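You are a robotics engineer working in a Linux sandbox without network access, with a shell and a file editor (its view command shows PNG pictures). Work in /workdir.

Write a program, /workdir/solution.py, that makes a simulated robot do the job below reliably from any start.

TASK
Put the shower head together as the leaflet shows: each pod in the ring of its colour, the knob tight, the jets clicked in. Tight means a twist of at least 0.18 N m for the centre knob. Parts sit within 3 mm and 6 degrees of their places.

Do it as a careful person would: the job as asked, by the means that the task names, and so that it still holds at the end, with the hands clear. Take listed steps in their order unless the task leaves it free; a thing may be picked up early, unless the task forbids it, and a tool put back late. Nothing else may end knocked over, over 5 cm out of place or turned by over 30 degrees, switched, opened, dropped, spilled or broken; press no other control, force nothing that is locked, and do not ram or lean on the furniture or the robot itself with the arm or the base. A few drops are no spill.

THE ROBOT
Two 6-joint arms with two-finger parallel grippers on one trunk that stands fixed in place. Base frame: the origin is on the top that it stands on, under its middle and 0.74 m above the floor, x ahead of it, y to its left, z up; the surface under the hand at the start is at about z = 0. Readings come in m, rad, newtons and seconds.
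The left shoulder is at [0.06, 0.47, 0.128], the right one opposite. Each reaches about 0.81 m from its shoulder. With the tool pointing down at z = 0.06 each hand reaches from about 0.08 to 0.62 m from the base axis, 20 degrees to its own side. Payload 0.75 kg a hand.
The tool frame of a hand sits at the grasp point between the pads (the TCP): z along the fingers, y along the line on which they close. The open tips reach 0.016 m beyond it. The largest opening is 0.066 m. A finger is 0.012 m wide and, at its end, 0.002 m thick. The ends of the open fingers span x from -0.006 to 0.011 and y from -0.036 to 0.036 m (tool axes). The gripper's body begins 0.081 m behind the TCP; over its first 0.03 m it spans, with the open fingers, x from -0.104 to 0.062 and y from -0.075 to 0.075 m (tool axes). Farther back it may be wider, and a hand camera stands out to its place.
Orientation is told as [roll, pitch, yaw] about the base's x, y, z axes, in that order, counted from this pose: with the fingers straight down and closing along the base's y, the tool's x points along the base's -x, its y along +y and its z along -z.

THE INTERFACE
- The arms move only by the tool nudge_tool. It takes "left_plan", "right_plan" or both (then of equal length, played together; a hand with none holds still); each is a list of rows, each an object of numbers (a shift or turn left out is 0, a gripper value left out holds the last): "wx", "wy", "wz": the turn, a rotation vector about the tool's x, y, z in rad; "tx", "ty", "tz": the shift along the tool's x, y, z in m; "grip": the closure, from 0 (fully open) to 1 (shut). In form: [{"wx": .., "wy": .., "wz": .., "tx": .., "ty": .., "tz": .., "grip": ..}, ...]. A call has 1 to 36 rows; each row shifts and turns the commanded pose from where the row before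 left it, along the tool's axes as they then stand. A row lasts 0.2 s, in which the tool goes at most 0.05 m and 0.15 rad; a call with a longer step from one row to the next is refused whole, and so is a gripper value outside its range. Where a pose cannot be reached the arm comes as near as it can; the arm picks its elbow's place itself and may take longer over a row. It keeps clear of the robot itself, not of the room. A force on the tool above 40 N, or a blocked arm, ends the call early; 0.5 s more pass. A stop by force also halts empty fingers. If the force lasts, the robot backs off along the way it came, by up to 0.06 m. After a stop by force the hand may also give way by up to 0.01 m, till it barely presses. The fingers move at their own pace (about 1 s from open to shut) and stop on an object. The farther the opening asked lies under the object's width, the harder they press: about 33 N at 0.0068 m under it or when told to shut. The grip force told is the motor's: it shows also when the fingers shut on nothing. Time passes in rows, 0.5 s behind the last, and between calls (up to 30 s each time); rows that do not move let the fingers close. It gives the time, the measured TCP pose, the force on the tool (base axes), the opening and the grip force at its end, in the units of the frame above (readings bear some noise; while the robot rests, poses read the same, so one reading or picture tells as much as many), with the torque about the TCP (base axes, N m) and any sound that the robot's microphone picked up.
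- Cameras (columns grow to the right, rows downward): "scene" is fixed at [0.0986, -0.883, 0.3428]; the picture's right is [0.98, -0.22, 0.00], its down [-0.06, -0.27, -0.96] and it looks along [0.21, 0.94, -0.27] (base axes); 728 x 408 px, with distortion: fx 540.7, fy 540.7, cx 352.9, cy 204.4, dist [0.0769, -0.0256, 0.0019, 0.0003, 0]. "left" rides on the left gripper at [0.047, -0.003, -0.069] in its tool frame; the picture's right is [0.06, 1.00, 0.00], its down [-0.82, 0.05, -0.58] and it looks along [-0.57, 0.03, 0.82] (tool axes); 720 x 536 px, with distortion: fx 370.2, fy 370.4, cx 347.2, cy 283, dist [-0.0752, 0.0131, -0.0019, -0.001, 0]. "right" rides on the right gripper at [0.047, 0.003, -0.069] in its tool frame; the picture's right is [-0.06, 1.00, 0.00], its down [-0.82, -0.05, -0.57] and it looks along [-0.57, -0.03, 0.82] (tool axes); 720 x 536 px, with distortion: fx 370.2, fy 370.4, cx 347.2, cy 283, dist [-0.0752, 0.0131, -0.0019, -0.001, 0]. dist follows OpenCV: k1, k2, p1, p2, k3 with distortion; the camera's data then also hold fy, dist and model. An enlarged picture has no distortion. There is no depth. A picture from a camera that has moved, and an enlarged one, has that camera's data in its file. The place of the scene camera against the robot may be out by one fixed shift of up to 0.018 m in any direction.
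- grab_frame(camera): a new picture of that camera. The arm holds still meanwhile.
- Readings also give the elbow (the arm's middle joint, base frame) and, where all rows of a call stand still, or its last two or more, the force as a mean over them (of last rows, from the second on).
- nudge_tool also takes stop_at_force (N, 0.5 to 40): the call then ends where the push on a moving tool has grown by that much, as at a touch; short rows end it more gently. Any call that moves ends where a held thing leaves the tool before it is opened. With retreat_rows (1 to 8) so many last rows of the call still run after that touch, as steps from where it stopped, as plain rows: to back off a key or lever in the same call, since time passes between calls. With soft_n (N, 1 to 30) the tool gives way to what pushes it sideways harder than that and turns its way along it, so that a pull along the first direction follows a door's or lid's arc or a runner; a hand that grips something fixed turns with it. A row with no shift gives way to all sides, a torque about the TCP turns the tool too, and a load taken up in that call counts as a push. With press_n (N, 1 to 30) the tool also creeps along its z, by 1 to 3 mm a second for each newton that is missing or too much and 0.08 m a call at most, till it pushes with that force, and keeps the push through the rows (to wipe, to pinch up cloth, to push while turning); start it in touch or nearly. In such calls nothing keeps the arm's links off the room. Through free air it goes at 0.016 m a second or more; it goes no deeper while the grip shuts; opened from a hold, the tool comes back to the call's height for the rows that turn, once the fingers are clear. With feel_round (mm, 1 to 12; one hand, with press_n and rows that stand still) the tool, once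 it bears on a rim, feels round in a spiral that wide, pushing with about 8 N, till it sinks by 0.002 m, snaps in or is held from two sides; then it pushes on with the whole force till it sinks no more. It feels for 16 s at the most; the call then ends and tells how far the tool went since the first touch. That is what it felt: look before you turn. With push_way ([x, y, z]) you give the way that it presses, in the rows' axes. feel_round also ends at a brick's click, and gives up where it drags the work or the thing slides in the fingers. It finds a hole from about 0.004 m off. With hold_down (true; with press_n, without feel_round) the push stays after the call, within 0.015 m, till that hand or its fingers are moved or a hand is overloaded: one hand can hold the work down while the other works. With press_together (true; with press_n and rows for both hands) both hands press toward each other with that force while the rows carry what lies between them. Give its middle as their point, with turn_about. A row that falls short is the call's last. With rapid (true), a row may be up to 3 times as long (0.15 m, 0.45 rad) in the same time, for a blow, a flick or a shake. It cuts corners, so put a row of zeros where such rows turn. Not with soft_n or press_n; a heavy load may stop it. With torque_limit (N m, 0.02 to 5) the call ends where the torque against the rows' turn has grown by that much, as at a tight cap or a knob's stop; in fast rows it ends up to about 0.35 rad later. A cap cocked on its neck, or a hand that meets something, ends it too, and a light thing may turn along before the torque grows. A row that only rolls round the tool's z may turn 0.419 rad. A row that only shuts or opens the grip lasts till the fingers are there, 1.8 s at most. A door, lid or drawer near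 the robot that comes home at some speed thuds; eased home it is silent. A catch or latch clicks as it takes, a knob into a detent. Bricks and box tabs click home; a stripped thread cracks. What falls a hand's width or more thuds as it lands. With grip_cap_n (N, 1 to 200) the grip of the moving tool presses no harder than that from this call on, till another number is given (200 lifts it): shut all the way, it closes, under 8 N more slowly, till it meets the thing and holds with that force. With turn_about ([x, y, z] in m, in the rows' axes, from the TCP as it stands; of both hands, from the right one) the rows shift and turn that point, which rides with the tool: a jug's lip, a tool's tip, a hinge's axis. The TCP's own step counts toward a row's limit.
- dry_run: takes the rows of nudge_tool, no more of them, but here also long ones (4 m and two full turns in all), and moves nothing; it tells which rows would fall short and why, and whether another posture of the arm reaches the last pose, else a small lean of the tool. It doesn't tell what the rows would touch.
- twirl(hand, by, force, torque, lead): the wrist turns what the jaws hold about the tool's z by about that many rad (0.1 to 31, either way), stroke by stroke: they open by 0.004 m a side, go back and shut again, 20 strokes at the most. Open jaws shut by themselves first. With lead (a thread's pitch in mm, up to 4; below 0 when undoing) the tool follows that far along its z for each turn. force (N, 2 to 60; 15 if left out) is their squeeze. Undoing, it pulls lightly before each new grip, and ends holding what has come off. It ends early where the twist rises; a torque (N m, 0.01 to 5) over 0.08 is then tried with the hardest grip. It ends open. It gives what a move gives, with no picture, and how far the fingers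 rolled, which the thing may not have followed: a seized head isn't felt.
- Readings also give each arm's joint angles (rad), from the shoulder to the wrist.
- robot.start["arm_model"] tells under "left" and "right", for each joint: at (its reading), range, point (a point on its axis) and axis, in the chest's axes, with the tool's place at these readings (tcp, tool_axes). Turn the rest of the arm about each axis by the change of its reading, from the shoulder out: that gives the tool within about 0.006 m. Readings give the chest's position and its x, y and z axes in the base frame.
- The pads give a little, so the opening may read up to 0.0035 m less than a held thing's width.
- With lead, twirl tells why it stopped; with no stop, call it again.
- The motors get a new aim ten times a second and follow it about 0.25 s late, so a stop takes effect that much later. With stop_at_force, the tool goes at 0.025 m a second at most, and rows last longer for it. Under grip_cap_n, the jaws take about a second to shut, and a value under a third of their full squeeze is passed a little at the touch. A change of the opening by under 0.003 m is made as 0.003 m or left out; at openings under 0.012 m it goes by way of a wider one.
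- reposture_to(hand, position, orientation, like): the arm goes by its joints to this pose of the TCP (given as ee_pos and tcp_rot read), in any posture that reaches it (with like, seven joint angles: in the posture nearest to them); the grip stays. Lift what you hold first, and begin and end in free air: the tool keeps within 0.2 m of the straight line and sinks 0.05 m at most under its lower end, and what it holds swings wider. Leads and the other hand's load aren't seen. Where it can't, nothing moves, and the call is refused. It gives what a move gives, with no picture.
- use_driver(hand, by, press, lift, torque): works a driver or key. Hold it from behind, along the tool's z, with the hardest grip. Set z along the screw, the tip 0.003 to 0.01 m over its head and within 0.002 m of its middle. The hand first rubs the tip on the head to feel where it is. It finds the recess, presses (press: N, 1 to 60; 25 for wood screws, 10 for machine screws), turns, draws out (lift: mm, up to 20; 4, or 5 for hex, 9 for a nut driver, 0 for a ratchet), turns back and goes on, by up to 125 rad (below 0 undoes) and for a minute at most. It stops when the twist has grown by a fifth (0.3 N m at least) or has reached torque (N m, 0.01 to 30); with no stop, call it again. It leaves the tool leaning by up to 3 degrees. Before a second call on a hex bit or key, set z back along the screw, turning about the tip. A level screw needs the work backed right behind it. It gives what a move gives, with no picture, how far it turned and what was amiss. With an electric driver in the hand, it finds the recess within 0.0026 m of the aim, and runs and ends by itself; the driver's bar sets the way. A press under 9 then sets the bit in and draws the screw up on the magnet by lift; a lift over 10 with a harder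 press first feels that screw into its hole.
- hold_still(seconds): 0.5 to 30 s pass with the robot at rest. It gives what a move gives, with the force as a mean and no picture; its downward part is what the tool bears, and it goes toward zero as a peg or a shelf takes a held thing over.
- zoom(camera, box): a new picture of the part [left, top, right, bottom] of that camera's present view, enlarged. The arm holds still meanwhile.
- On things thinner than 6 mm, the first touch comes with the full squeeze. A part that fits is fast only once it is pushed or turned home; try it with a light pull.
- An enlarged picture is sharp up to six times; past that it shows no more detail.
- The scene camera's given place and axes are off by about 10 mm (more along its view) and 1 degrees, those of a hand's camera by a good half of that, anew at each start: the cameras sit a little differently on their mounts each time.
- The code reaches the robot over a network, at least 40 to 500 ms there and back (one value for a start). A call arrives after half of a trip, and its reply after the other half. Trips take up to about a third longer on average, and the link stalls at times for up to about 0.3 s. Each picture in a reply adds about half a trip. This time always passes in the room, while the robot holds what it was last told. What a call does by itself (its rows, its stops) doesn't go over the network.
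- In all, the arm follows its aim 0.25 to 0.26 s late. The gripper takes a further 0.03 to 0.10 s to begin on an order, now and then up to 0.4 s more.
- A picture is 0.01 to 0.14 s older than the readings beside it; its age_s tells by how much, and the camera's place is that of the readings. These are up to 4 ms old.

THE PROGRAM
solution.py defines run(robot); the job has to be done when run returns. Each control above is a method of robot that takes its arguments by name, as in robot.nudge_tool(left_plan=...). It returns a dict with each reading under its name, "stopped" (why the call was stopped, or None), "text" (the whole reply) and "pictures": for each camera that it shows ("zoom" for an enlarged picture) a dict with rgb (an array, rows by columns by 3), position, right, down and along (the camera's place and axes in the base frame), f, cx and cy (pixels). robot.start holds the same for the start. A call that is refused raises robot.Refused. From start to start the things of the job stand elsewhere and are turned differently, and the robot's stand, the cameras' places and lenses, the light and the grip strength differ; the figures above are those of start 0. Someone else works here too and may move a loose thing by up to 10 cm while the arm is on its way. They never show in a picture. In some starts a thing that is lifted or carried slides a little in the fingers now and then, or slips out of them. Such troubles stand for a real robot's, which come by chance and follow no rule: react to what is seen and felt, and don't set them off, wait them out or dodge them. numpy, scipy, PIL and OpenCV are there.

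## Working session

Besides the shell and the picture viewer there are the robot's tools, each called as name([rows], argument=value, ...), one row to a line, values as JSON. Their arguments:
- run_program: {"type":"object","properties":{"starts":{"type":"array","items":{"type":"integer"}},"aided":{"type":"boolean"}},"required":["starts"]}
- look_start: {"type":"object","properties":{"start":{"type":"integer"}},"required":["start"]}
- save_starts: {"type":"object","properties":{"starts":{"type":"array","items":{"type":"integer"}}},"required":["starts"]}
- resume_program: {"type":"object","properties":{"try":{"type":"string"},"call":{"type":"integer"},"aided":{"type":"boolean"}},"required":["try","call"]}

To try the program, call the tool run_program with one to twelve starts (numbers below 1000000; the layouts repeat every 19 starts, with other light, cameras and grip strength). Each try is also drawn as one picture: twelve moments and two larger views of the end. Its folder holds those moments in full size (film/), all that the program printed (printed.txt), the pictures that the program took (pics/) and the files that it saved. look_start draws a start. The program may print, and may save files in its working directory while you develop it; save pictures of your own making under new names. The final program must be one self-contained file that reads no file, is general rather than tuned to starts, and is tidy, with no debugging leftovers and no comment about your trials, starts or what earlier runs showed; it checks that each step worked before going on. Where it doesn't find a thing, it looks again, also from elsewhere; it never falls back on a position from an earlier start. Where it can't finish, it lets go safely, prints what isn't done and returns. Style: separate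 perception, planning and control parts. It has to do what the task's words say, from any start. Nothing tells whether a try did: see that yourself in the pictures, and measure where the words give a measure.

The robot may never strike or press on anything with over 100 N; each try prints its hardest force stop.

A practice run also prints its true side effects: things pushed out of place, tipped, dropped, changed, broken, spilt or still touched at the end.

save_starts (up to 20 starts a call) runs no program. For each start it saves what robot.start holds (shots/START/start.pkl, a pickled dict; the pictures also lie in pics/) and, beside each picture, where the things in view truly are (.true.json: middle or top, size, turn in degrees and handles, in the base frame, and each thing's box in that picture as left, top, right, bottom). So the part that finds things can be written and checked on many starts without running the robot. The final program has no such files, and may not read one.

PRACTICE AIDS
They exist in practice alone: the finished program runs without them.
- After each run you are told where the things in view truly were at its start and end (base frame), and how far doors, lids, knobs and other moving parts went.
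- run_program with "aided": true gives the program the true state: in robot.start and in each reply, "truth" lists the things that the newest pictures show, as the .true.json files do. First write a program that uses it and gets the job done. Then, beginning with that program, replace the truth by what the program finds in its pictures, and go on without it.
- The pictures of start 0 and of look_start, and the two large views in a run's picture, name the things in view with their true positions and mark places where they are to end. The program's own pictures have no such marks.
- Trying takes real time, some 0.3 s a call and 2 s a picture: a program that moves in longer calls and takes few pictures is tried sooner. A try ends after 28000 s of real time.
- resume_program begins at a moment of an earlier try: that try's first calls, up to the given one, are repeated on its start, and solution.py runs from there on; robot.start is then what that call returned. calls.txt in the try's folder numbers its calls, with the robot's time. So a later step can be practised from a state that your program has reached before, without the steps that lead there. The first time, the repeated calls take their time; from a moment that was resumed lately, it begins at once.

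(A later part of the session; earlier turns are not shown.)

```bash
cd /workdir; cat src/f_scene.py src/b_shapes.py; cat exp/lines.py
```

```text
# =============================================================================
# Planning: the room that the hands have
# =============================================================================

class Box:
    """A block between two corners (mm), turned by `yaw` (degrees) about the bowl's axis."""

    def __init__(self, low, high, yaw=0):
        self.half = np.subtract(high, low) * MM / 2
        self.frame = pose(axes=turn(UP * yaw * DEG)) @ pose(np.add(high, low) * MM / 2)

    def beyond(self, points):
        return np.abs(carry(inverse(self.frame), points)) - self.half

    def distance(self, points):
        beyond = self.beyond(points)
        return np.linalg.norm(np.maximum(beyond, 0), axis=-1) + np.minimum(beyond.max(axis=-1), 0)

    def corners(self):
        return carry(self.frame, np.array(list(product((-1, 1), repeat=3))) * self.half)


BOARD = Box((-190, -330, -12), (80, 330, 0))
RACK = Box((-153, -295, 0), (-127, -120, 6))
HANDLE_AND_CRADLE = [Box((-176, -14, 0), (-50, 14, 32)), Box((-137, -27, 0), (-113, 27, 18)),
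                     *(Box((52, -10, 0), (68, 10, 18), yaw) for yaw in (-135, -60, 60, 135))]
BEYOND_THE_BOARD = Box((-400, 410, -50), (400, 900, 85))
ROBOT_COLUMNS = [((0.0, 0.0), 0.05), ((0.03, 0.47), 0.12), ((0.03, -0.47), 0.12)]


def prism_points(section, half_width, step=15 * MM):
    """Points round a prism along y, of a section given as (x, z) in mm."""
    rim = straight_edges([(x, 0, z) for x, z in section + section[:1]], step / MM).points
    rim = np.vstack([rim, [(x * MM, 0, z * MM) for x, z in section]])
    return np.vstack([rim + Y_AXIS * y for y in np.linspace(-half_width, half_width, int(2 * half_width / step) + 1)])


GRIPPER_BODY = np.vstack([
    prism_points([(33, -68), (50, -59), (61, -75), (66, -120), (45, -200), (-45, -200),
                  (-108, -140), (-108, -103), (-90, -79)], 30 * MM, 20 * MM),
    prism_points([(34, -77), (34, -115), (-34, -115), (-34, -77)], 79 * MM, 25 * MM)])


def hand_points(gap):
    """Points on the hand's surface in the tool frame, close together toward the fingertips."""
    blends = np.array([((1 - u) * (1 - v), (1 - u) * v, u * (1 - v), u * v)
                       for u in np.linspace(0, 1, 5) for v in (0, 0.5, 1) if u in (0, 1) or v != 0.5])
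    fingers = [blends @ (corners[:4] + (corners[4:] - corners[:4]) * share)
               for corners in finger_corners(gap) for share in np.linspace(0, 1, 18) ** 1.4]
    return np.vstack(fingers + [GRIPPER_BODY])


def surface_points(body):
    """Points on a body's rims, in the frame that its pose is given in."""
    rings = [np.c_[circle(radius, 20), np.full(20, height)] for radius, height in body.shape.bulk]
    return carry(body.frame, np.vstack(rings))


@dataclass
class Scene:
    """The board with all that is fixed on it, the bowl, and the parts.  All of them may be out by `doubt`.

    The board's frame is the one that the bowl had before it was touched.
    """

    board: np.ndarray
    bowl: Body
    parts: list = field(default_factory=list)
    doubt: float = 0.0

    def local(self, points):
        return carry(inverse(self.board), points)

    def having(self, *bodies):
        return replace(self, parts=self.parts + list(bodies))

    def without(self, body):
        return replace(self, parts=[part for part in self.parts if part is not body])

    def clearance(self, points):
        """How far points keep from everything solid; it is not told beyond Shape.SURROUND."""
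        room = min(Shape.SURROUND, *((np.hypot(*(points[:, :2] - centre).T) - radius).min() for centre, radius in ROBOT_COLUMNS))
        points = points[points[:, 2] < 0.11 + self.doubt]
        if not len(points):
            return room
        local = self.local(points)
        gaps = [local[:, 2].min() + BOARD_TOP] + [box.distance(local).min() for box in (BOARD, RACK, *HANDLE_AND_CRADLE)]
        low, high = points.min(axis=0), points.max(axis=0)
        for body in (self.bowl, *self.parts):
            if np.linalg.norm(np.clip(body.middle, low, high) - body.middle) < 1.3 * body.shape.girth + Shape.SURROUND:
                gaps.append(body.shape.distance(carry(inverse(body.frame), points)).min())
        return min(room, min(gaps) - self.doubt)

    def trespass(self, points):
        """How deep points go where the leaflet leans behind the board, or other things may lie beside it."""
        local = self.local(points)
        leaflet = (local[:, 0] - 0.095 - 0.26 * local[:, 2]).max()
        return max(0.0, max(leaflet, -BEYOND_THE_BOARD.distance(local).min()) + self.doubt)

    def floor(self, point):
        """The point on the board or the table under a point."""
        local = self.local(point) * (1, 1, 0)
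        return carry(self.board, local - UP * BOARD_TOP * (BOARD.distance(local) > 0))

    def rise_from_bowl(self, body):
        """How far a body has to go straight up to be free of the bowl and its post."""
        if apart(body.middle, self.bowl.middle) > BOWL.girth:
            return 0.0
        top = BOWL.height if apart(body.middle, self.bowl.middle) < body.shape.girth + 8 * MM else 39 * MM
        return top + 8 * MM - self.local(surface_points(body))[:, 2].min()

    def let_fall(self, body):
        """A body moved straight down till it meets something."""
        while self.clearance(surface_points(body)) > 0:
            body = Body(body.shape, shifted(body.frame, -UP * 2 * MM))
        return body

    def footing(self, body):
        """How nearly a body rests on something, neither afloat nor sunk in, from 0 to 1."""
        return 1 / (1 + ((self.clearance(surface_points(body)) - MM) / (5.5 * MM)) ** 4)

    def room_at(self, spot):
        """How wide a circle round a spot on the floor is level and free."""
        local = self.local(spot) * (1, 1, 0)
        gaps = [abs(BOARD.beyond(local)[:2].max())] + [box.distance(local) for box in (RACK, *HANDLE_AND_CRADLE)]
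        gaps += [apart(body.middle, spot) - body.shape.girth for body in (self.bowl, *self.parts)]
        return min(gaps + [apart(centre, spot) - radius - 0.03 for centre, radius in ROBOT_COLUMNS])

    def in_plain_view(self, point, eye):
        return self.clearance(point + unit(eye - point) * np.arange(0.025, 0.1, 0.004)[:, None]) + self.doubt > 0

    def hidden_share(self, body, eye):
        """How much of a body the bowl and the parts hide from the eye."""
        points = surface_points(body)
        return np.any([cover.hides(points, eye) for cover in (self.bowl, *self.parts)], axis=0).mean()

    def blot_out(self, view):
        """Take all that is here, with the handle and the cradle, out of what a view is searched for."""
        for box in HANDLE_AND_CRADLE:
            view.blot_out(carry(self.board, box.corners()))
        for body in (self.bowl, *self.parts):
            view.blot_out(surface_points(body))


# =============================================================================
# The parts' shapes (in millimetres; z is the axis, and points up when fitted)
# =============================================================================

@dataclass
class Edges:
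    """Points on a thing's edges, each with the direction of its edge."""

    points: np.ndarray
    tangents: np.ndarray

    def __add__(self, other):
        return Edges(np.vstack([self.points, other.points]), np.vstack([self.tangents, other.tangents]))

    def __getitem__(self, chosen):
        return Edges(self.points[chosen], self.tangents[chosen])

    def __len__(self):
        return len(self.points)

    def carried(self, frame):
        return Edges(carry(frame, self.points), self.tangents @ frame[:3, :3].T)


NO_EDGES = Edges(np.zeros((0, 3)), np.zeros((0, 3)))


def round_edges(radius, height, count, centres=((0, 0),)):
    """Level circles about each of the centres."""
    rim = circle(1.0, count, 0.5)
    points = (np.asarray(centres)[:, None] + radius * rim).reshape(-1, 2)
    tangents = np.tile(np.c_[-rim[:, 1], rim[:, 0], np.zeros(count)], (len(centres), 1))
    return Edges(np.c_[points, np.full(len(points), height)] * MM, tangents)


def straight_edges(corners, step=0.7):
    """The lines from each corner to the next."""
    edges = NO_EDGES
    for start, end in zip(np.array(corners[:-1], float), np.array(corners[1:], float)):
        count = max(int(np.linalg.norm(end - start) / step), 1)
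        points = start + np.outer((np.arange(count) + 0.5) / count, end - start)
        edges += Edges(points * MM, np.tile(unit(end - start), (count, 1)))
    return edges


def notch_edges(inner, outer, half_width, height):
    return straight_edges([(outer, -half_width, height), (inner, -half_width, height),
                           (inner, half_width, height), (outer, half_width, height)], 0.3)


class Shape:
    """A turned body, given by its profile of (radius, height), with marks on it.

    The marks repeat after `period` about the axis; the key, on the +x side, is there once.
    Where vanes stand out from the profile, `bulk` is a profile that takes them in.
    `grip` is the radius at which it is held, and the height from above and from below.
    """

    CELL = 0.1 * MM
    SURROUND = 30 * MM
    RAY_STEPS = np.geomspace(0.5 * MM, 0.11, 40)

    def __init__(self, profile, marks=NO_EDGES, period=0.0, key=NO_EDGES, unseen=(), bulk=None, grip=()):
        self.profile = np.array(profile, float) * MM
        self.radius, self.height = self.profile.max(axis=0)
        self.middle = UP * self.height / 2
        self.marks, self.period, self.key = marks, period, key
        self.step = self.radius / 12
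        self.rims = sum((round_edges(r, z, int(2 * np.pi * r * MM / self.step) + 8)
                         for r, z in profile if r > 0 and (r, z) not in unseen), NO_EDGES)
        self.walls = np.array([(r, z) for (r, low), (r_next, high) in zip(self.profile, self.profile[1:])
                               if r == r_next and high > low
                               for z in np.arange(low + self.step / 2, high, self.step)])
        section = np.zeros((round(self.height / self.CELL) + 3, round(self.radius / self.CELL) + 3), np.uint8)
        cv2.fillPoly(section, [np.round(self.profile / self.CELL + (0, 1)).astype(np.int32)], 1)
        self.section = cv2.erode(section, np.ones((3, 3), np.uint8)) > 0
        self.bulk, self.grip = np.array(bulk or profile, float) * MM, np.array(grip) * MM
        self.girth = self.bulk[:, 0].max()
        solid = np.zeros((int((self.height + 2 * self.SURROUND) / self.CELL), int((self.girth + self.SURROUND) / self.CELL)), np.uint8)
        cv2.fillPoly(solid, [np.round((self.bulk + (0, self.SURROUND)) / self.CELL).astype(np.int32)], 1)
        self.distances = np.float32(ndimage.distance_transform_edt(1 - solid) - ndimage.distance_transform_edt(solid)) * self.CELL

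    def distance(self, points):
        """From the surface, negative within; it is not told beyond SURROUND."""
        rows = np.clip((points[..., 2] + self.SURROUND) / self.CELL, 0, len(self.distances) - 1)
        columns = np.minimum(np.hypot(points[..., 0], points[..., 1]) / self.CELL, self.distances.shape[1] - 1)
        return self.distances[rows.astype(int), columns.astype(int)]

    def contains(self, points):
        rows = np.clip(np.round(points[..., 2] / self.CELL + 1), 0, len(self.section) - 1)
        columns = np.minimum(np.round(np.hypot(points[..., 0], points[..., 1]) / self.CELL), self.section.shape[1] - 1)
        return self.section[rows.astype(int), columns.astype(int)]

    def hides(self, points, eye):
        """Which points this body hides from the eye, all in its own frame."""
        rays = unit(eye - points)
        return self.contains(points[:, None] + rays[:, None] * self.RAY_STEPS[:, None]).any(axis=1)

    def outline(self, eye):
        """The rims, and the lines along which the eye grazes the walls."""
        edges = self.rims
        radii, heights = self.walls[self.walls[:, 0] < np.hypot(eye[0], eye[1])].T
        for side in (-1, 1):
            angles = heading(eye) + side * np.arccos(radii / np.hypot(eye[0], eye[1]))
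            edges += Edges(np.c_[radii * np.cos(angles), radii * np.sin(angles), heights], np.tile(UP, (len(radii), 1)))
        return edges


def spray_plate_marks():
    holes = circle(JET_CIRCLE / MM, 4, 0.5)
    dots = np.vstack([circle(radius, count, 0.5) for radius, count in ((19, 16), (27, 20), (36, 28), (46, 36))])
    clear = np.linalg.norm(dots[:, None] - np.vstack([holes, (49, 0)]), axis=2).min(axis=1) > 8.7
    return round_edges(1.0, 4.2, 6, dots[clear]) + round_edges(4.3, 4, 16, holes)


def rotor_marks():
    vane = straight_edges([(14, -1, 11), (23, -1, 11), (23, 1, 11), (14, 1, 11)], 1.5)
    return sum((vane.carried(pose(axes=turn(UP * k * np.pi / 6))) for k in range(12)), NO_EDGES)


def ring_marks():
    small, *large = np.roll(circle(RING_CIRCLE / MM, 4), 2, axis=0)
    return (round_edges(7.3, 11, 24, [small]) + round_edges(9.8, 11.3, 24, [small])
            + round_edges(11.35, 11, 32, large) + round_edges(13.8, 11.4, 32, large))


def rib_edges():
    return straight_edges([(43.3, -2, 22), (43.3, -2, 43), (43.3, 2, 43), (43.3, 2, 22)], 1.0)


RING_CIRCLE = 29 * MM
JET_CIRCLE = 34 * MM

POD = Shape([(0, 0), (10, 0), (11, 1), (11, 15), (10, 16), (0, 16)],
            round_edges(1.2, 16, 8, np.vstack([(0, 0), circle(4, 6), circle(7.6, 12)])), np.pi / 3, grip=(11, 13, 3.5))
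LIMITER = Shape([(0, 0), (6, 0), (7, 1), (7, 15), (6, 16), (0, 16)], round_edges(1, 16, 8, circle(3.7, 6)), np.pi / 3,
                grip=(7, 13, 3.5))
JET = Shape([(0, 0), (3, 0), (4, 1), (4, 4), (6.5, 4), (6.5, 13.5), (5, 15), (0, 15)], round_edges(1.3, 15.2, 20),
            grip=(6.5, 11.5, 6))
KNOB = Shape([(0, 0), (14.5, 0), (14.5, 15), (12.5, 17), (0, 17)], grip=(14.5, 9, 7))
ROTOR = Shape([(11.4, 0), (14, 0), (14, 10.5), (13.5, 11), (11.4, 11), (10.3, 10), (10.3, 1)], rotor_marks(), np.pi / 6,
              unseen=[(14, 0), (14, 10.5)], bulk=[(10.3, 0), (23, 0), (23, 11), (10.3, 11)], grip=(23, 7.5, 3.5))
CHANNEL_PLATE = Shape([(6.3, 0), (47.1, 0), (47.1, 4), (10, 4), (10, 15.5), (9.5, 16), (6.4, 16), (5.25, 15), (5.25, 1.2)],
                      round_edges(2.6, 4.2, 20, circle(34, 12, 0.5)), np.pi / 6, notch_edges(42.3, 47, 2.7, 4),
                      grip=(10, 12, 12))
SPRAY_PLATE = Shape([(6.3, 0), (51.9, 0), (51.9, 4), (12, 4), (12, 13.5), (11.5, 14), (6.4, 14), (5.2, 13), (5.2, 1.1)],
                    spray_plate_marks(), np.pi / 2, notch_edges(42.5, 52, 2.7, 4), grip=(12, 11, 11))
BOWL = Shape([(0, 0), (52, 0), (52, 38.5), (51.5, 39), (49, 39), (48, 38), (48, 22), (45, 22), (45, 6), (5, 6),
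              (5, 51), (4, 52), (3, 52), (3, 63), (2, 64), (0, 64)],
             ring_marks(), 2 * np.pi, rib_edges(), unseen=[(52, 0), (51.5, 39), (4, 52), (3, 52)])
import sys,re,glob
run,s,a,b=sys.argv[1:]
for l in open(f'/workdir/runs/{int(run):03d}_start{s}/printed.txt'):
    m=re.match(r'\[(\d+) ',l)
    if m and int(a)<=int(m[1])<=int(b): print(re.sub(' +',' ',l.rstrip())[:200])
```

```bash
cd /workdir; grep -n "SETBACK\|stop\|STOP" runs/021_start54/printed.txt | cut -c1-220 | head -30; echo; python exp/lines.py 21 54 590 680
```

```text
75:[201 p68] SETBACK the held thing left the tool (injected)
180:[432 p132] SETBACK the held thing left the tool (injected)
257:[574 p154]   >> ['stopped in row 7 (right hand): the torque grew by the amount asked; the commanded pose is now the measured one']
294:[639 p165] SETBACK it is not fast
307:[658 p169]   >> ['heard: snap', 'stopped in row 3 (right hand): the force on the tool passed its limit at 46 N (the readings are from after the stop); the commanded pose is now the measured one']

[592 p156] bowl [0.91 0.92] [ 0.18 -0.16 -0.03] [-0.08 -0.12] [0.93 0.94] heading -1.11
[592 p156] seat check centre knob score 0.67 col 0.90 [416.84 -68.94 77.91] tilt 1.0 | truth off [0.84 1.06 4.91] tilt 0
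[592 p156] off seat [-0.27 -0.11 0.01] 0.47
[592 p156] ===== jet t=2843 clock=1809.0
[596 p158] inspect right jet score 0.91 col 0.94 [279.36 10.84 22.3 ] tilt 0.6 | truth off [1.36 1.84 2.3 ] tilt 0 bear -0.3
[596 p158] errand right SEAT merit -2.3 open 27 psi 10 slant 10 t=2857
[598 p159] hover 0.64 0.93 [0. 0. 0.] [-0.12 -0.26 0.57]
[600 p159] line_up [0.49 1.43 0.61] yaw -0.01 elbow 1.15
[601 p159] line_up [-0.4 -0.38 -1.61] yaw 0.09 elbow 1.16
[604 p159] closed in [-0.32 -0.38 0.6 ] [-0.7, 1.5, 1.3]
[605 p159] gap 11.8 13.0 32.9 [-1.47 -0.23 -0.67]
[608 p160] in hand 0.86 [ 2.77 0. 16.63] -> [ 2.98 0.18 15.71] axis [-10.11 0. -56.4 ] -> [-10.31 2.48 -56.31]
[610 p160] line_up [1.67 0.18 2.24] yaw 0.02 elbow 0.79
[611 p160] line_up [-0.2 0.3 -0.67] yaw 0.02 elbow 0.80
[612 p161] in hand 0.85 [ 2.98 0.18 15.71] -> [ 3.05 0.22 15.6 ] axis [-10.31 2.48 -56.31] -> [-10.33 2.08 -56.32]
[613 p161] sunk [0.59 1.5 4.26] [-3.0, -1.6, 9.0]
[614 p161] pushed [0.33 0.24 1.55] [1.0, 0.9, 13.1]
[621 p163] bowl [0.93 0.89] [0.39 0.39 0.1 ] [0.25 0.33] [0.93 0.92] heading -0.82
[621 p163] seat check jet score 0.77 col 0.84 [442.34 -44.83 64.76] tilt 0.6 | truth off [0.34 1.17 4.76] tilt 0
[621 p163] off seat [0.25 0.01 1.51] 0.24
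[621 p163] ===== fasten t=2968 clock=1898.4
[624 p163] line_up [1.72 0.62 1.36] yaw -0.23 elbow 0.75
[625 p163] line_up [-0.19 -0.51 -4.53] yaw -0.10 elbow 0.77
[627 p163] press 6 [-1.07 -0.89 0.94] [2.2, 2.1, 16.5] slant 10
[628 p163] press 10 [-1.17 -1.09 0.84] [1.3, 1.2, 16.9] slant 10
[629 p163] press 14 [-1.46 -1.3 0.33] [3.7, 3.6, 25.4] slant 10
[630 p163] press 18 [-1.44 -1.41 0.32] [-1.0, -0.1, 31.4] slant 10
[631 p163] press 22 [-1.45 -1.49 0.34] [1.7, 1.2, 32.9] slant 10
[632 p163] press 26 [-1.57 -1.59 0.24] [0.0, -0.8, 36.5] slant 10
[633 p163] press 30 [-1.57 -1.79 0.24] [-0.3, 1.0, 39.4] slant 10
[639 p165] bowl [0.92 0.91] [-0.34 -0.11 0.21] [ 0. -0.05] [0.93 0.94] heading -0.85
[639 p165] seat check jet score 0.74 col 0.87 [441.78 -44.79 64.92] tilt 0.4 | truth off [0.78 1.21 4.92] tilt 0
[639 p165] off seat [-0.01 0.16 1.46] 0.33
[639 p165] SETBACK it is not fast
[643 p167] inspect right jet score 0.89 col 0.88 [442.06 -44.99 64.81] tilt 0.5 | truth off [1.06 1.01 4.81] tilt 0 bear -1.8
[647 p169] bowl [0.92 0.89] [ 0.28 -0.11 -0.15] [0.01 0.14] [0.93 0.92] heading -0.78
[647 p169] seat check jet score 0.77 col 0.83 [442.09 -44.94 64.85] tilt 0.9 | truth off [1.09 1.06 4.85] tilt 0
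[647 p169] off seat [0.12 0.05 1.54] 0.28
[647 p169] ===== fasten t=3096 clock=1970.4
[650 p169] line_up [1.09 0.5 1.04] yaw -0.35 elbow 0.74
[651 p169] line_up [ 0.04 -0.37 -4.68] yaw -0.52 elbow 0.77
[653 p169] press 6 [-0.18 -0.52 1.19] [0.9, 0.6, 13.0] slant 10
[654 p169] press 10 [-0.81 -1.53 0.39] [1.9, 1.8, 20.6] slant 10
[655 p169] press 14 [-0.71 -1.73 0.29] [0.4, -0.3, 21.7] slant 10
[656 p169] press 18 [-0.73 -1.79 0.2 ] [-1.0, -1.8, 25.4] slant 10
[657 p169] press 22 [-0.66 -1.81 0.21] [0.9, 0.3, 29.4] slant 10
[658 p169] >> ['heard: snap', 'stopped in row 3 (right hand): the force on the tool passed its limit at 46 N (the readings are from after the stop); the commanded pose is now the measured one']
[665 p171] bowl [0.93 0.92] [-0.08 0.35 0.03] [ 0.01 -0.06] [0.93 0.94] heading -0.81
[665 p171] seat check jet score 0.74 col 0.88 [441.95 -44.59 63.55] tilt 0.6 | truth off [-0.05 1.41 4.55] tilt 0
[665 p171] off seat [-0.03 0.14 0.22] 0.56
[665 p171] ===== jet t=3193 clock=2021.5
[669 p173] inspect right jet score 0.85 col 0.94 [ 428.85 -332.49 24.42] tilt 0.7 | truth off [0.85 1.51 4.42] tilt 0 bear -0.1
[669 p173] errand right SEAT merit -0.4 open 27 psi 0 slant 1 t=3205
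[671 p174] hover 0.61 0.88 [ 0. -0.4 0. ] [-0. 0.24 0.2 ]
[673 p174] line_up [ 2.07 1.23 -0.68] yaw -0.17 elbow 1.63
[674 p174] line_up [ 0.2 -0.62 1.19] yaw -0.29 elbow 1.64
[676 p174] closed in [-0.34 -0.83 0.68] [0.3, 0.4, 1.5]
[677 p174] gap 11.8 13.0 32.9 [-0.66 -1.13 -0.22]
[680 p175] in hand 0.89 [ 2.3 0. 15.29] -> [ 2.22 0.19 15.17] axis [ -0.17 0. -57.3 ] -> [ -0.25 2.21 -57.25]
```

```bash
cd /workdir; for d in runs/02[01]_start* runs/019_start*; do echo -n "$d: "; grep -E "press |snap" $d/printed.txt | awk '/snap/{s=1; if ($0 ~ /stopped/) printf "STOP "; next} {if(s){gsub(/[\[\],]/," "); printf "%s(%s;%s) ", $4, $10, $12; s=0}}'; echo; done
```

```text
runs/020_start38: 22(37.5;10) 14(20.5;0) 14(19.8;0) 14(24.6;0) 
runs/020_start39: 14(26.2;10) 10(14.0;1) 14(25.1;1) 10(16.7;1) 
runs/020_start41: 18(31.0;20) 22(27.4;10) 14(18.4;0) 6(10.0;10) 
runs/020_start43: 18(28.2;10) 10(14.5;0) 18(25.1;0) 10(18.8;0) 
runs/020_start47: 10(14.7;10) 10(15.5;0) 10(19.6;0) 14(19.1;0) 
runs/020_start49: 
runs/020_start52: 10(19.8;0) 18(22.1;0) 14(22.5;0) 14(20.0;0) 
runs/020_start56: 10(13.7;0) 14(25.5;0) 14(18.4;0) 10(14.9;0) 
runs/021_start40: 
runs/021_start44: 
runs/021_start46: 6(14.9;10) 6(12.2;0) 10(14.7;0) 
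runs/021_start48: 10(18.0;10) 14(24.2;0) 18(24.4;0) 14(22.7;0) 
runs/021_start51: 14(19.4;0) 14(22.1;0) 14(20.0;0) 18(22.8;0) 
runs/021_start53: 10(16.6;10) 14(21.7;0) 14(19.5;0) 14(18.8;0) 
runs/021_start54: STOP 6(8.3;1) 10(19.2;1) 18(20.3;1) 14(19.5;1) 
runs/021_start68: 10(15.5;10) 18(25.1;0) 10(16.5;0) 10(13.4;0) 
runs/019_start23: 6(10.0;10) 10(15.5;0) 18(28.0;0) 14(18.4;0) 
runs/019_start25: 10(17.1;10) 14(18.7;0) 14(21.2;0) 10(16.9;0) 
runs/019_start26: 10(17.9;10) 18(27.0;0) 10(17.1;0) 14(19.7;0) 
runs/019_start29: 10(14.5;10) 14(19.5;1) 10(13.4;1) 14(25.7;1) 
runs/019_start31: 26(36.7;10) 14(21.5;0) 14(19.0;0) 10(16.3;0) 
runs/019_start33: 
runs/019_start35: 10(14.4;10) 10(19.4;1) 6(11.9;1) 18(21.3;1) 
runs/019_start36: 10(15.1;10) 14(25.6;0) 10(15.2;0) 18(21.9;0) 
```

```bash
cd /workdir; python exp/lines.py 21 54 680 900 | grep -E "press|snap|SETBACK|off seat|line_up"
```

```text
[682 p175] line_up [ 0.93 0.36 -4.6 ] yaw 0.09 elbow 0.81
[683 p175] line_up [-0.02 -0.19 -2.52] yaw -0.02 elbow 0.81
[693 p178] off seat [0.2 0.36 1.41] 0.37
[696 p178] line_up [-0.33 -0.74 -0.58] yaw -0.10 elbow 0.72
[698 p178] press 6 [ 0. -0.2 0.94] [-0.9, -2.1, 8.3] slant 1
[699 p178] >> ['heard: snap']
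[699 p178] press 10 [ 0.03 -0.57 -0.18] [2.4, 3.8, 19.2] slant 1
[705 p180] off seat [ 0.03 -0.06 0.24] 0.26
[713 p183] line_up [ 0.74 2.46 -0.56] yaw -0.33 elbow 1.90
[714 p183] line_up [ 0.16 -0.23 0.42] yaw -0.33 elbow 1.91
[722 p184] line_up [-0.78 0.18 0.97] yaw 0.12 elbow 1.00
[723 p184] line_up [1.14 1.47 2.17] yaw 0.12 elbow 1.00
[724 p184] line_up [ 1.55 -0.77 0.54] yaw -0.13 elbow 1.01
[725 p184] line_up [-0.19 -0.48 -0.55] yaw 0.10 elbow 1.01
[735 p187] off seat [ 0.11 -0.14 1.29] 1.14
[738 p187] line_up [0.91 0.47 2.04] yaw 0.04 elbow 1.00
[739 p187] line_up [ 1.27 -0.06 0.76] yaw 0.04 elbow 1.00
[740 p187] line_up [-0.15 0.08 -3.56] yaw 0.12 elbow 1.02
[742 p187] press 6 [-0.02 0.36 1.13] [0.0, 0.5, 8.0] slant 1
[743 p187] press 10 [-0.02 0.26 1.03] [1.7, 1.8, 13.8] slant 1
[744 p187] press 14 [-0.12 0.16 0.92] [-0.1, 0.9, 17.5] slant 1
[745 p187] >> ['heard: snap']
[745 p187] press 18 [-0.05 0.08 -0.05] [0.0, 1.2, 20.3] slant 1
[751 p189] off seat [0.29 0.18 0.12] 1.28
[759 p192] line_up [ 0.47 1.2 -0.34] yaw -0.35 elbow 2.08
[760 p192] line_up [ 1.61 0.13 -1.01] yaw -0.38 elbow 2.09
[761 p192] line_up [ 0.56 -0.23 2.01] yaw -0.17 elbow 2.08
[769 p193] line_up [-0.2 -0.2 0.51] yaw -0.27 elbow 0.81
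[780 p196] off seat [0.01 0.1 1.39] 0.27
[783 p196] line_up [1.11 1.05 1.63] yaw 0.08 elbow 0.75
[784 p196] line_up [ 1.04 -0.03 -0.79] yaw -0.06 elbow 0.77
[786 p196] press 6 [ 0.25 -0.94 1.1 ] [-0.1, -1.6, 10.0] slant 1
[787 p196] press 10 [ 0.25 -1.04 1. ] [2.0, 0.5, 14.3] slant 1
[788 p196] >> ['heard: snap']
[788 p196] press 14 [ 0.64 -0.9 0.02] [0.0, -0.9, 19.5] slant 1
[794 p198] off seat [0.02 0.07 0.24] 0.26
```

```bash
cd /workdir; cat > exp/press_stats.py <<'E'
import re,glob,numpy as np,sys
for d in sorted(sum((glob.glob(f'/workdir/runs/{r}_start*') for r in sys.argv[1:]),[])):
    seq=[];snap=False
    for l in open(d+'/printed.txt'):
        if 'snap' in l: snap=True
        if ' press ' in l:
            v=[float(x) for x in re.findall(r'-?\d+\.?\d*',l.split('press')[1])]
            seq.append(v)
        elif seq and ('bowl' in l):
            v=np.array(seq); u=np.array([.68,.73])
            if v[0,7]>5: print(d[-11:],'slant %2d'%v[0,7],'n',len(v),'F',v[-1,6],'radial',np.round(v[:,1:3]@u,1),'tang',np.round(v[-1,1:3]@[-u[1],u[0]],1),'z',v[:,3])
            seq=[]
E
python exp/press_stats.py 018 019 020 021
```

```text
018_start15 slant 10 n 2 F 15.1 radial [1.4 0.8] tang 0.6 z [1.75 0.85]
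/018_start8 slant 10 n 3 F 22.7 radial [-1.  -0.9 -0.9] tang 0.9 z [1.98 1.78 0.68]
019_start23 slant 10 n 1 F 10.0 radial [-0.7] tang 1.0 z [0.33]
019_start25 slant 10 n 2 F 17.1 radial [ 0.2 -0.2] tang -0.0 z [ 0.8  -0.49]
019_start26 slant 10 n 2 F 17.9 radial [-0.6 -0. ] tang 1.0 z [ 0.88 -0.17]
019_start29 slant 10 n 2 F 14.5 radial [2.  1.1] tang 0.9 z [1.42 0.43]
019_start31 slant 10 n 6 F 36.7 radial [0.7 0.5 0.1 0.  0.  0.1] tang 0.5 z [ 1.33  0.93  0.62  0.62  0.42 -0.37]
019_start35 slant 10 n 2 F 14.4 radial [1.  0.9] tang -0.1 z [1.56 0.87]
019_start36 slant 10 n 2 F 15.1 radial [-1.1 -0.7] tang -0.0 z [1.54 0.41]
020_start38 slant 10 n 5 F 37.5 radial [-0.2 -0.7 -0.7 -0.7 -0.7] tang 0.8 z [ 0.43 -0.06 -0.25 -0.35 -1.36]
020_start39 slant 10 n 3 F 26.2 radial [-0.  -0.6 -0.3] tang -0.5 z [1.33 1.03 0.13]
020_start41 slant 20 n 4 F 31.0 radial [ 0.3 -0.3 -0.4 -0.3] tang 0.6 z [1.96 1.46 1.25 0.66]
020_start41 slant 10 n 5 F 27.4 radial [ 0.8  0.3 -0.1 -0.1  0.3] tang 0.3 z [1.81 1.72 1.32 1.02 0.52]
020_start41 slant 10 n 1 F 10.0 radial [0.1] tang 0.6 z [0.61]
020_start43 slant 10 n 4 F 28.2 radial [-0.6 -1.3 -1.2 -1.2] tang -0.6 z [ 0.97  0.58  0.58 -0.42]
020_start47 slant 10 n 2 F 14.7 radial [-0.5 -1.4] tang 0.8 z [1.52 0.49]
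021_start46 slant 10 n 1 F 14.9 radial [0.8] tang 0.9 z [0.79]
021_start48 slant 10 n 2 F 18.0 radial [1.1 0.9] tang 0.7 z [1.58 0.47]
021_start53 slant 10 n 2 F 16.6 radial [0.1 0.2] tang 1.0 z [1.14 0.04]
021_start54 slant 10 n 7 F 39.4 radial [-1.4 -1.6 -1.9 -2.  -2.1 -2.2 -2.4] tang -0.1 z [0.94 0.84 0.33 0.32 0.34 0.24 0.24]
021_start54 slant 10 n 5 F 29.4 radial [-0.5 -1.7 -1.7 -1.8 -1.8] tang -0.7 z [1.19 0.39 0.29 0.2  0.21]
021_start68 slant 10 n 2 F 15.5 radial [ 0.  -0.5] tang -0.9 z [1.94 0.74]
```

```bash
cd /workdir; python exp/lines.py 21 46 395 500
```

```text
[395 p114] sunk [ 0.78 1.21 12.54] [1.9, 1.2, 1.2]
[396 p114] sunk [0.42 1.03 3.77] [-0.7, -0.1, 1.4]
[397 p114] sunk [0.94 1.47 0.25] [1.2, 1.5, 8.6]
[398 p114] pushed [0.84 1.47 0.15] [0.2, -0.3, 10.1]
[405 p116] bowl [0.64 0.64] [0.92 0.85 0.18] [0.38 1.98] [0.52 0.36] heading -0.50
[405 p116] seat check channel plate score 0.74 col 0.86 [417.85 -71.95 41.73] tilt 0.4 | truth off [ 0.85 -1.95 -0.27] tilt 0
[405 p116] off seat [0.2 0.32 0.42] 0.07
[405 p116] ===== rotor t=1676 clock=1056.8
[409 p118] inspect right rotor score 0.67 col 0.91 [333.98 79.09 18.57] tilt 0.3 | truth off [ 1.98 -1.91 0.57] tilt 0 bear 0.7
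[409 p118] errand right SEAT merit -3.8 open 60 psi 10 slant 10 t=1685
[411 p119] hover 0.59 0.86 [-0.2 0. 0. ] [ 0.26 0.36 -0.41]
[413 p119] line_up [ 0.46 0.72 -2.41] yaw -0.13 elbow 0.44
[416 p119] closed in [ 0. -0.07 -2.5 ] [1.3, 2.3, 1.6]
[417 p119] gap 44.9 46.0 23.8 [-0.52 0.03 -2.5 ]
[420 p120] in hand 0.81 [ 2.72 0. 12.81] -> [ 2.37 0.66 13.53] axis [ -9.71 0. -56.47] -> [ -9.78 -0.13 -56.45]
[422 p120] line_up [0.33 1.7 1.58] yaw 0.18 elbow 1.07
[423 p120] line_up [ 0.14 -0.77 -1.22] yaw -0.06 elbow 1.09
[424 p121] in hand 0.76 [ 2.37 0.66 13.53] -> [ 2.33 0.65 13.5 ] axis [ -9.78 -0.13 -56.45] -> [ -9.51 -0.07 -56.5 ]
[425 p121] sunk [ 0.08 -0.56 6.99] [0.4, 0.3, 1.9]
[426 p121] sunk [ 0.17 -0.18 0.4 ] [1.2, 0.4, 4.5]
[427 p121] pushed [-0.16 -0.43 0.1 ] [-0.7, -0.2, 9.4]
[434 p123] bowl [0.62 0.66] [-0.11 0.26 -0.26] [ 0.15 -0.72] [0.54 0.55] heading -0.79
[434 p123] seat check rotor score 0.39 col 0.59 [417.72 -73.12 44.4 ] tilt 6.6 | truth off [ 0.72 -2.12 0.4 ] tilt 0
[434 p123] off seat [ 0.24 -1.76 1.91] 6.88
[434 p123] SETBACK it is not seen in its seat
[438 p125] inspect right rotor score 0.68 col 0.70 [417.69 -73.08 43.6 ] tilt 0.6 | truth off [ 0.69 -2.08 -0.4 ] tilt 0 bear -0.9
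[442 p127] bowl [0.63 0.69] [ 0.2 -0.21 0.04] [0.38 0.03] [0.52 0.55] heading -0.64
[442 p127] seat check rotor score 0.36 col 0.64 [417.68 -72.82 44.48] tilt 3.9 | truth off [ 0.68 -1.82 0.48] tilt 0
[442 p127] off seat [-0.22 -0.96 1.92] 4.04
[442 p127] SETBACK it is not seen in its seat
[446 p129] inspect right rotor score 0.66 col 0.61 [417.6 -72.95 43.68] tilt 0.4 | truth off [ 0.6 -1.95 -0.32] tilt 0 bear -0.6
[450 p131] bowl [0.69 0.71] [ 0.09 0.1 -0.22] [ 0.07 -0.16] [0.69 0.57] heading -0.61
[450 p131] seat check rotor score 0.52 col 0.49 [417.84 -72.89 42.96] tilt 0.5 | truth off [ 0.84 -1.89 -1.04] tilt 0
[450 p131] off seat [-0.01 -0.77 0.6 ] 0.09
[450 p131] ===== spray plate t=1831 clock=1155.9
[456 p134] inspect right spray plate score 0.78 col 0.91 [ 429.03 -219.29 17.57] tilt 0.4 | truth off [ 0.03 -2.29 -1.43] tilt 0 bear -0.1
[456 p134] errand right SEAT merit -1.4 open 38 psi 0 slant 0 t=1846
[458 p135] hover 0.45 0.85 [0.2 0. 0. ] [-0.05 -0.09 -0.07]
[460 p135] line_up [1.04 1.88 1. ] yaw 0.34 elbow 1.38
[461 p135] line_up [ 0.3 0.17 -0.59] yaw 0.17 elbow 1.39
[463 p135] closed in [0.77 0.17 1.02] [-0.2, 0.3, 1.6]
[464 p135] gap 22.1 24.0 24.4 [1.19 0.37 0.72]
[467 p136] in hand 0.83 [ 3.98 0. 18.22] -> [ 3.49 0.59 18.27] axis [ -0.23 0. -57.3 ] -> [ -0.24 0.1 -57.3 ]
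[469 p136] line_up [1.04 0.95 1.37] yaw 0.23 elbow 0.76
[470 p136] line_up [-0.46 1.78 -2.02] yaw -0.16 elbow 0.77
[471 p136] line_up [-0.16 0.41 2.48] yaw -0.05 elbow 0.77
[472 p137] in hand 0.83 [ 3.49 0.59 18.27] -> [ 3.49 0.6 18.28] axis [ -0.24 0.1 -57.3 ] -> [ -0.27 0.07 -57.3 ]
[473 p137] sunk [-0.09 0.48 11.48] [1.0, 0.7, 1.2]
[474 p137] sunk [-0.42 0.13 2.79] [0.7, 1.4, 1.3]
[475 p137] sunk [-0.28 0.35 0.19] [0.7, 0.8, 7.1]
[476 p137] pushed [-0.39 0.25 0.19] [-0.9, -1.2, 7.6]
[483 p139] bowl [0.58 0.53] [-0.26 -0.15 -0.05] [-0.28 0.79] [0.07 0.11] heading -0.61
[483 p139] seat check spray plate score 0.76 col 0.91 [417.65 -72.11 56.92] tilt 0.4 | truth off [ 1.65 -2.11 -1.08] tilt 0
[483 p139] off seat [-0. 0.22 0.11] 0.07
[483 p139] ===== centre knob t=1980 clock=1248.0
[487 p141] inspect right centre knob score 0.72 col 0.86 [ 466.13 -334.5 19.28] tilt 0.9 | truth off [-0.87 -2.5 -1.72] tilt 0 bear 0.7
[487 p141] errand right SEAT merit -3.1 open 43 psi 0 slant 1 t=1991
[489 p142] hover 0.57 0.79 [ 0.4 -0.6 0. ] [-0.16 0.22 -0.82]
[491 p142] line_up [1.96 1.36 0.73] yaw 0.25 elbow 1.48
[492 p142] line_up [-0.7 1.06 0.54] yaw 0.02 elbow 1.49
[494 p142] closed in [-0.86 0.86 0.67] [0.1, -0.1, 1.6]
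[495 p142] gap 28.3 29.0 24.2 [-0.79 0.16 -0.43]
[498 p143] in hand 0.76 [ 1.38 0. 11.54] -> [ 1.21 0.67 12.14] axis [ 0.15 -0. -57.3 ] -> [ -1.08 -0.21 -57.29]
[500 p143] line_up [ 0.67 1.62 -2.44] yaw 0.14 elbow 0.78
```

```bash
cd /workdir; cat src/c_sight.py
```

```text
# =============================================================================
# Perception: pictures
# =============================================================================

class Calibration:
    """How an arm truly stands against its readings: joint offsets, then the camera's shift and turn."""

    SPREAD = np.r_[np.full(6, 2 * DEG), np.full(3, 6 * MM), np.full(3, 0.5 * DEG)]

    def __init__(self, linkage, mount):
        self.linkage, self.given_mount = linkage, mount
        self.errors = np.zeros(12)

    @property
    def offsets(self):
        return self.errors[:6]

    @property
    def mount(self):
        return pose(self.given_mount[:3, 3] + self.errors[6:9], turn(self.errors[9:]) @ self.given_mount[:3, :3])

    def tool(self, joints):
        return self.linkage.forward(joints + self.offsets)

    def camera(self, joints):
        return self.tool(joints) @ self.mount


def given_camera(picture):
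    axes = np.array([picture["right"], picture["down"], picture["along"]]).T
    return pose(picture["position"], Rotation.from_matrix(axes).as_matrix())


def finger_corners(gap):
    """The corners of each finger in the tool frame."""
    one = np.array([(x, gap / 2 + y, z) for z, xs, ys in ((0.016, (-0.0023, 0.0083), (0, 0.0015)),
                                                         (-0.06, (-0.025, 0.0265), (0.005, 0.030)))
                    for x in xs for y in ys])
    return one, one * (1, -1, 1)


class View:
    """An enlarged picture of a hand camera, with the arm's joint readings."""

    DIRECTIONS = 12
    FAINT = 0.012
    TONES = np.array([[0.3, 0.5, 0.2], [1.2, -1.2, 0.0], [0.5, 0.5, -1.0]], np.float32)

    def __init__(self, picture, calibration, gap):
        self.calibration, self.gap = calibration, gap
        self.joints = calibration.linkage.joints(given_camera(picture) @ inverse(calibration.given_mount))
        self.focal, self.centre = picture["f"], np.array([picture["cx"], picture["cy"]])
        tones = cv2.transform(np.log(picture["rgb"].astype(np.float32) + 20), self.TONES)
        self.tones = cv2.GaussianBlur(tones, (0, 0), 1.0)
        self.layers = {}
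        self.update()
        self.open = np.ones(tones.shape[:2], np.uint8)
        for corners in finger_corners(gap):
            self.blot_out(carry(self.tool, corners))
        self.open = cv2.erode(self.open, np.ones((3, 3), np.uint8), iterations=int(self.focal / 120), borderValue=1)
        self.open[[0, -1]] = self.open[:, [0, -1]] = 0

    def update(self):
        """Take up the calibration as it now stands."""
        self.tool = self.calibration.tool(self.joints)
        self.camera = self.tool @ self.calibration.mount

    @property
    def eye(self):
        return self.camera[:3, 3]

    def blot_out(self, points):
        """Leave out what lies within the outline of these points."""
        if ((points - self.eye) @ self.camera[:3, 2]).min() > 0:
            cv2.fillConvexPoly(self.open, cv2.convexHull(self.project(points).astype(np.int32)), 0)

    def cropped(self, point, radius):
        """The part of the picture round a point."""
        reach = int(radius * self.scale(point))
        corner = np.clip(self.project(point).astype(int) - reach, 0, np.array(self.open.shape[::-1]) - 8)
        window = np.s_[corner[1]:corner[1] + 2 * reach, corner[0]:corner[0] + 2 * reach]
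        part = copy.copy(self)
        vars(part).pop("edge_pixels", None)
        part.centre, part.layers = self.centre - corner, {}
        part.tones, part.open = self.tones[window].copy(), np.pad(self.open[window][1:-1, 1:-1], 1)
        return part

    def project(self, points):
        local = (points - self.eye) @ self.camera[:3, :3]
        return self.focal * local[..., :2] / np.maximum(local[..., 2:], MM) + self.centre

    def rays(self, pixels):
        flat = (pixels - self.centre) / self.focal
        return unit(np.concatenate([flat, np.ones_like(flat[..., :1])], axis=-1) @ self.camera[:3, :3].T)

    def on_level(self, pixels, height):
        rays = self.rays(pixels)
        return self.eye + rays * (height - self.eye[2]) / np.minimum(rays[..., 2:], -1e-3)

    def scale(self, point):
        """Pixels to the metre at a point."""
        return self.focal / max((point - self.eye) @ self.camera[:3, 2], MM)

    def at(self, image, pixels):
        columns, rows = np.clip(np.round(pixels), 0, np.array(image.shape[1::-1]) - 1).astype(int).T
        return image[rows.T, columns.T]

    def shows(self, points):
        return self.at(self.open, self.project(points)) > 0

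    def trace(self, edges):
        """Where edges fall in the picture, and their normals there."""
        pixels = self.project(edges.points)
        along = unit(self.project(edges.points + edges.tangents * 0.1 * MM) - pixels)
        return pixels, along[:, ::-1] * (1, -1)

    def clearness(self, slope):
        """How surely a slope of tone is an edge, from 0 to 1."""
        return slope**2 / (slope**2 + self.FAINT**2)

    def direction(self, normals):
        return np.round(np.arctan2(normals[:, 1], normals[:, 0]) / np.pi * self.DIRECTIONS).astype(int) % self.DIRECTIONS

    @cached_property
    def edge_pixels(self):
        """The pixels on edges, as rows, columns, directions across the edge, and clearness."""
        across, down = (cv2.Sobel(self.tones, cv2.CV_32F, *order, scale=1 / 8) for order in ((1, 0), (0, 1)))
        a, b = (across**2 - down**2).sum(axis=2), 2 * (across * down).sum(axis=2)
        slope, angle = np.hypot(a, b) ** 0.5, np.arctan2(b, a) / 2
        rows, columns = np.indices(slope.shape, np.float32)
        sides = [cv2.remap(slope, columns + k * np.cos(angle), rows + k * np.sin(angle), cv2.INTER_LINEAR) for k in (-1, 1)]
        rows, columns = np.nonzero((slope >= np.maximum(*sides)) & (slope > self.FAINT / 2) & (self.open > 0))
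        return rows, columns, angle[rows, columns], self.clearness(slope[rows, columns])

    def edges_on_level(self, height):
        """The picture's edges as if they lay at this height: places, the step along each, and clearness."""
        rows, columns, angles, strength = self.edge_pixels
        pixels = np.c_[columns, rows].astype(float)
        places = self.on_level(pixels, height)[:, :2]
        return places, self.on_level(pixels + np.c_[-np.sin(angles), np.cos(angles)], height)[:, :2] - places, strength

    def edge_layers(self, cell):
        """For each direction, a map of the picture's edges in cells of so many pixels."""
        if cell not in self.layers:
            rows, columns, angles, strength = self.edge_pixels
            layers = np.zeros((self.DIRECTIONS, *(np.array(self.open.shape) // cell + 1)), np.float32)
            for k, layer in enumerate(layers):
                aligned = np.exp(-(wrap(angles - k * np.pi / self.DIRECTIONS, np.pi) / (16 * DEG)) ** 2)
                np.maximum.at(layer, (rows // cell, columns // cell), strength * aligned)
                layer[:] = np.minimum(2 * cv2.GaussianBlur(layer, (0, 0), 0.8), 1)
                layer -= cv2.blur(layer, (11, 11)) / 2
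            self.layers[cell] = layers
        return self.layers[cell]

    def votes(self, edges, cell, reach):
        """How well the edges match when shifted by up to `reach` cells each way."""
        layers = self.edge_layers(cell)
        pixels, normals = self.trace(edges)
        total = np.zeros((2 * reach + 1, 2 * reach + 1), np.float32)
        for k, (column, row) in zip(self.direction(normals), ((pixels + 0.5) // cell - reach).astype(int)):
            window = layers[k, max(row, 0):max(row + len(total), 0), max(column, 0):max(column + len(total), 0)]
            top, left = max(-row, 0), max(-column, 0)
            total[top:top + window.shape[0], left:left + window.shape[1]] += window
        return total

    def nearest_edges(self, pixels, normals, spread):
        """For each pixel, the way along its normal to the likeliest edge, and that edge's worth."""
        reach = int(2.5 * spread) + 3
        steps = np.arange(-reach, reach + 1)
        line = pixels[:, None] + normals[:, None] * steps[:, None]
        aside = 1.2 * normals[:, None, ::-1] * (1, -1)
        left, middle, right = (cv2.remap(self.tones, (line + k * aside).astype(np.float32), None, cv2.INTER_LINEAR,
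                                         borderMode=cv2.BORDER_REPLICATE) for k in (-1, 0, 1))
        profile = (left + middle + right) / 3
        slope = np.linalg.norm(profile[:, 2:] - profile[:, :-2], axis=2) / 2
        crosswise = np.linalg.norm(left - right, axis=2)[:, 2:-2] / 2.4
        before, peak, after = slope[:, :-2], slope[:, 1:-1], slope[:, 2:]
        ways = steps[2:-2] + np.clip((after - before) / (2 * (2 * peak - before - after) + 1e-9), -0.5, 0.5)
        worth = (peak >= np.maximum(before, after)) * self.clearness(np.maximum(peak - 1.5 * crosswise, 0))
        worth *= np.exp(-(ways / spread) ** 2 / 2)
        best = np.arange(len(pixels)), worth.argmax(axis=1)
        return ways[best], worth[best]


# =============================================================================
# Perception: fitting a shape to pictures
# =============================================================================

OUTLINE, MARKS, KEY = ("outline",), ("marks",), ("key",)
ALL_EDGES = OUTLINE + MARKS + KEY


@dataclass
class Body:
    """A shape at a pose."""

    shape: Shape
    frame: np.ndarray
    score: float = 0.0

    @property
    def middle(self):
        return carry(self.frame, self.shape.middle)

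    @property
    def axis(self):
        return self.frame[:3, 2]

    def moved(self, change):
        """Shifted by change[:3] and turned about its middle by change[3:]."""
        axes = turn(change[3:]) @ self.frame[:3, :3]
        return body_at(self.shape, self.middle + change[:3], axes)

    def hides(self, points, eye):
        back = inverse(self.frame)
        return self.shape.hides(carry(back, points), carry(back, eye))

    def spun(self, angle):
        return Body(self.shape, self.frame @ pose(axes=turn(UP * angle)))

    def edges(self, view, kinds, covers=()):
        """The edges of these kinds, in the shape's frame, that the view should show."""
        eye = carry(inverse(self.frame), view.eye)
        edges = sum((self.shape.outline(eye) if kind == "outline" else getattr(self.shape, kind) for kind in kinds), NO_EDGES)
        points = carry(self.frame, edges.points)
        seen = view.shows(points) & ~self.shape.hides(edges.points, eye)
        for cover in covers:
            seen &= ~cover.hides(points, view.eye)
        return edges[seen]


def body_at(shape, middle, axes=np.eye(3)):
    return Body(shape, pose(middle - axes @ shape.middle, axes))


@dataclass
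class Matches:
    """Points of a shape, each paired with an edge line in one view."""

    view: View
    points: np.ndarray
    pixels: np.ndarray
    normals: np.ndarray
    worth: np.ndarray

    def misses(self, frame):
        """The weighted distances from the lines, in metres at the body."""
        gaps = ((self.view.project(carry(frame, self.points)) - self.pixels) * self.normals).sum(axis=1)
        return gaps * np.sqrt(self.worth) / self.view.scale(frame[:3, 3])


def match(body, view, spread, kinds=ALL_EDGES, covers=()):
    edges = body.edges(view, kinds, covers)
    pixels, normals = view.trace(edges.carried(body.frame))
    ways, worth = np.zeros((2, len(edges)))
    if len(edges):
        ways, worth = view.nearest_edges(pixels, normals, max(spread * view.scale(body.middle), 0.8))
    return Matches(view, edges.points, pixels + ways[:, None] * normals, normals, worth)


def edge_worth(body, views, kinds=ALL_EDGES, covers=()):
    """How well the views bear out each of a body's edge points, from 0 to 1."""
    return np.concatenate([match(body, view, 0.3 * MM, kinds, covers).worth for view in views])


def agreement(body, views, kinds=ALL_EDGES, covers=()):
    worth = edge_worth(body, views, kinds, covers)
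    return worth.sum() / (len(worth) + 10)


def refine(body, views, spreads, kinds=ALL_EDGES, covers=(), tilting=True):
    """Draw a body onto the edges near it, looking as far as `spreads` says (mm) in each round."""
    units = np.r_[np.ones(3), np.full(3, 1 / body.shape.radius)]
    free = np.array([True, True, True, tilting, tilting, True])
    for spread in spreads:
        matches = [match(body, view, spread * MM, kinds, covers) for view in views]

        def misses(change):
            frame = body.moved(change * units).frame
            return np.concatenate([found.misses(frame) for found in matches])

        now = misses(np.zeros(6))
        slopes = np.array([(misses(step * 1e-5) - now) / 1e-5 for step in np.eye(6)[free]])
        change = np.zeros(6)
        change[free] = -np.linalg.solve(slopes @ slopes.T + 0.02 * np.eye(free.sum()), slopes @ now)
        moved = body.moved(np.clip(change, -5 * spread * MM, 5 * spread * MM) * units)
        if kinds == OUTLINE:
            moved = body_at(body.shape, moved.middle, turn(np.cross(body.axis, moved.axis)) @ body.frame[:3, :3])
        body = moved
    return body


def best_shifts(bodies, views, shifts, cell, kinds=OUTLINE, covers=()):
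    """Each body (they share one middle) moved by the shift that matches best; the best of them first."""
    middle = bodies[0].middle
    sizes = [max(int(round(cell * view.scale(middle))), 1) for view in views]
    moves = [np.round((view.project(middle + shifts) - view.project(middle)) / size).astype(int)
             for view, size in zip(views, sizes)]
    results = []
    for body in bodies:
        total, count = np.zeros(len(shifts)), 10
        for view, size, cells in zip(views, sizes, moves):
            edges = body.edges(view, kinds, covers).carried(body.frame)
            reach = min(np.abs(cells).max(), 150)
            total += view.at(view.votes(edges, size, reach), cells + reach)
            count += len(edges)
        results.append(Body(body.shape, shifted(body.frame, shifts[total.argmax()]), total.max() / count))
    return sorted(results, key=lambda body: -body.score)


def spun_to_marks(body, views, covers=()):
    """The body turned about its axis to where its marks match best."""
    shape = body.shape
    if not shape.period:
        return body
    cell = shape.step / 6
    spins = np.arange(-shape.period / 2, shape.period / 2, cell / np.hypot(*shape.marks.points[:, :2].T).max())
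    total = np.zeros(len(spins))
    for view in views:
        size = max(int(round(cell * view.scale(body.middle))), 1)
        layers = view.edge_layers(size)
        for k, spin in enumerate(spins):
            pixels, normals = view.trace(shape.marks.carried(body.spun(spin).frame))
            columns, rows = np.clip((pixels + 0.5) // size, 0, np.array(layers.shape[:0:-1]) - 1).astype(int).T
            total[k] += layers[view.direction(normals), rows, columns].sum()
    return body.spun(spins[total.argmax()])


def spun_to_key(body, views):
    """Of the turns that keep the marks in place, the one where the key shows."""
    if not len(body.shape.key):
        return body
    choices = [body.spun(spin) for spin in np.arange(0, 2 * np.pi - 0.01, body.shape.period)]
    return max(choices, key=lambda choice: edge_worth(choice, views, KEY).sum())


def finish_fit(body, views, covers=(), tilting=True, key_known=False):
    """From a rough pose to a fine one: the outline first, then the marks and the key."""
    coarse = max(body.shape.radius / MM / 17, 1.0)
    body = refine(body, views, coarse * np.array([1, 0.7, 0.7, 0.5, 0.3, 0.3]), OUTLINE, covers, tilting)
    body = refine(spun_to_marks(body, views), views, (0.6, 0.5, 0.3, 0.3), OUTLINE + MARKS, covers, tilting)
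    body = refine(body if key_known else spun_to_key(body, views), views, (0.2, 0.2), ALL_EDGES, covers, tilting)
    body.score = agreement(body, views, ALL_EDGES, covers)
    return body


def shift_grid(reach, step, heights=(0.0,)):
    level = np.arange(-round(reach / step), round(reach / step) + 1) * step
    return np.stack(np.meshgrid(level, level, heights), axis=-1).reshape(-1, 3)


def attitudes(tilts):
    """Axes spread evenly round the vertical at each of these tilts (degrees)."""
    return [axes_along(np.r_[way, np.cos(slant * DEG)]) for slant in tilts
            for way in circle(np.sin(slant * DEG), max(int(14 * np.sin(slant * DEG) + 2), 1) if slant % 180 else 1)]


def fit_anyhow(shape, views, near, reach, tilts, covers=()):
    """The best fit of a shape within reach of a point, lying at any of these tilts."""
    cell = max(shape.radius / 20, 0.6 * MM)
    shifts = shift_grid(reach, cell, np.arange(-0.012, 0.0121, cell))
    guesses = best_shifts([body_at(shape, near, axes) for axes in attitudes(tilts)], views, shifts, cell, covers=covers)
    fits = [finish_fit(guess, views, covers) for guess in guesses[:4]]
    best = max(fits, key=lambda body: evidence(body, views, covers))
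    if 180 in tilts:
        flipped = finish_fit(best.moved(np.r_[0, 0, 0, best.frame[:3, 0] * np.pi]), views, covers)
        best = max(best, flipped, key=lambda body: evidence(body, views, covers))
    return best


def evidence(body, views, covers=()):
    """Edges that are there speak for a pose, and those that are missing against it."""
    return (edge_worth(body, views, ALL_EDGES, covers) - 0.3).sum()
```

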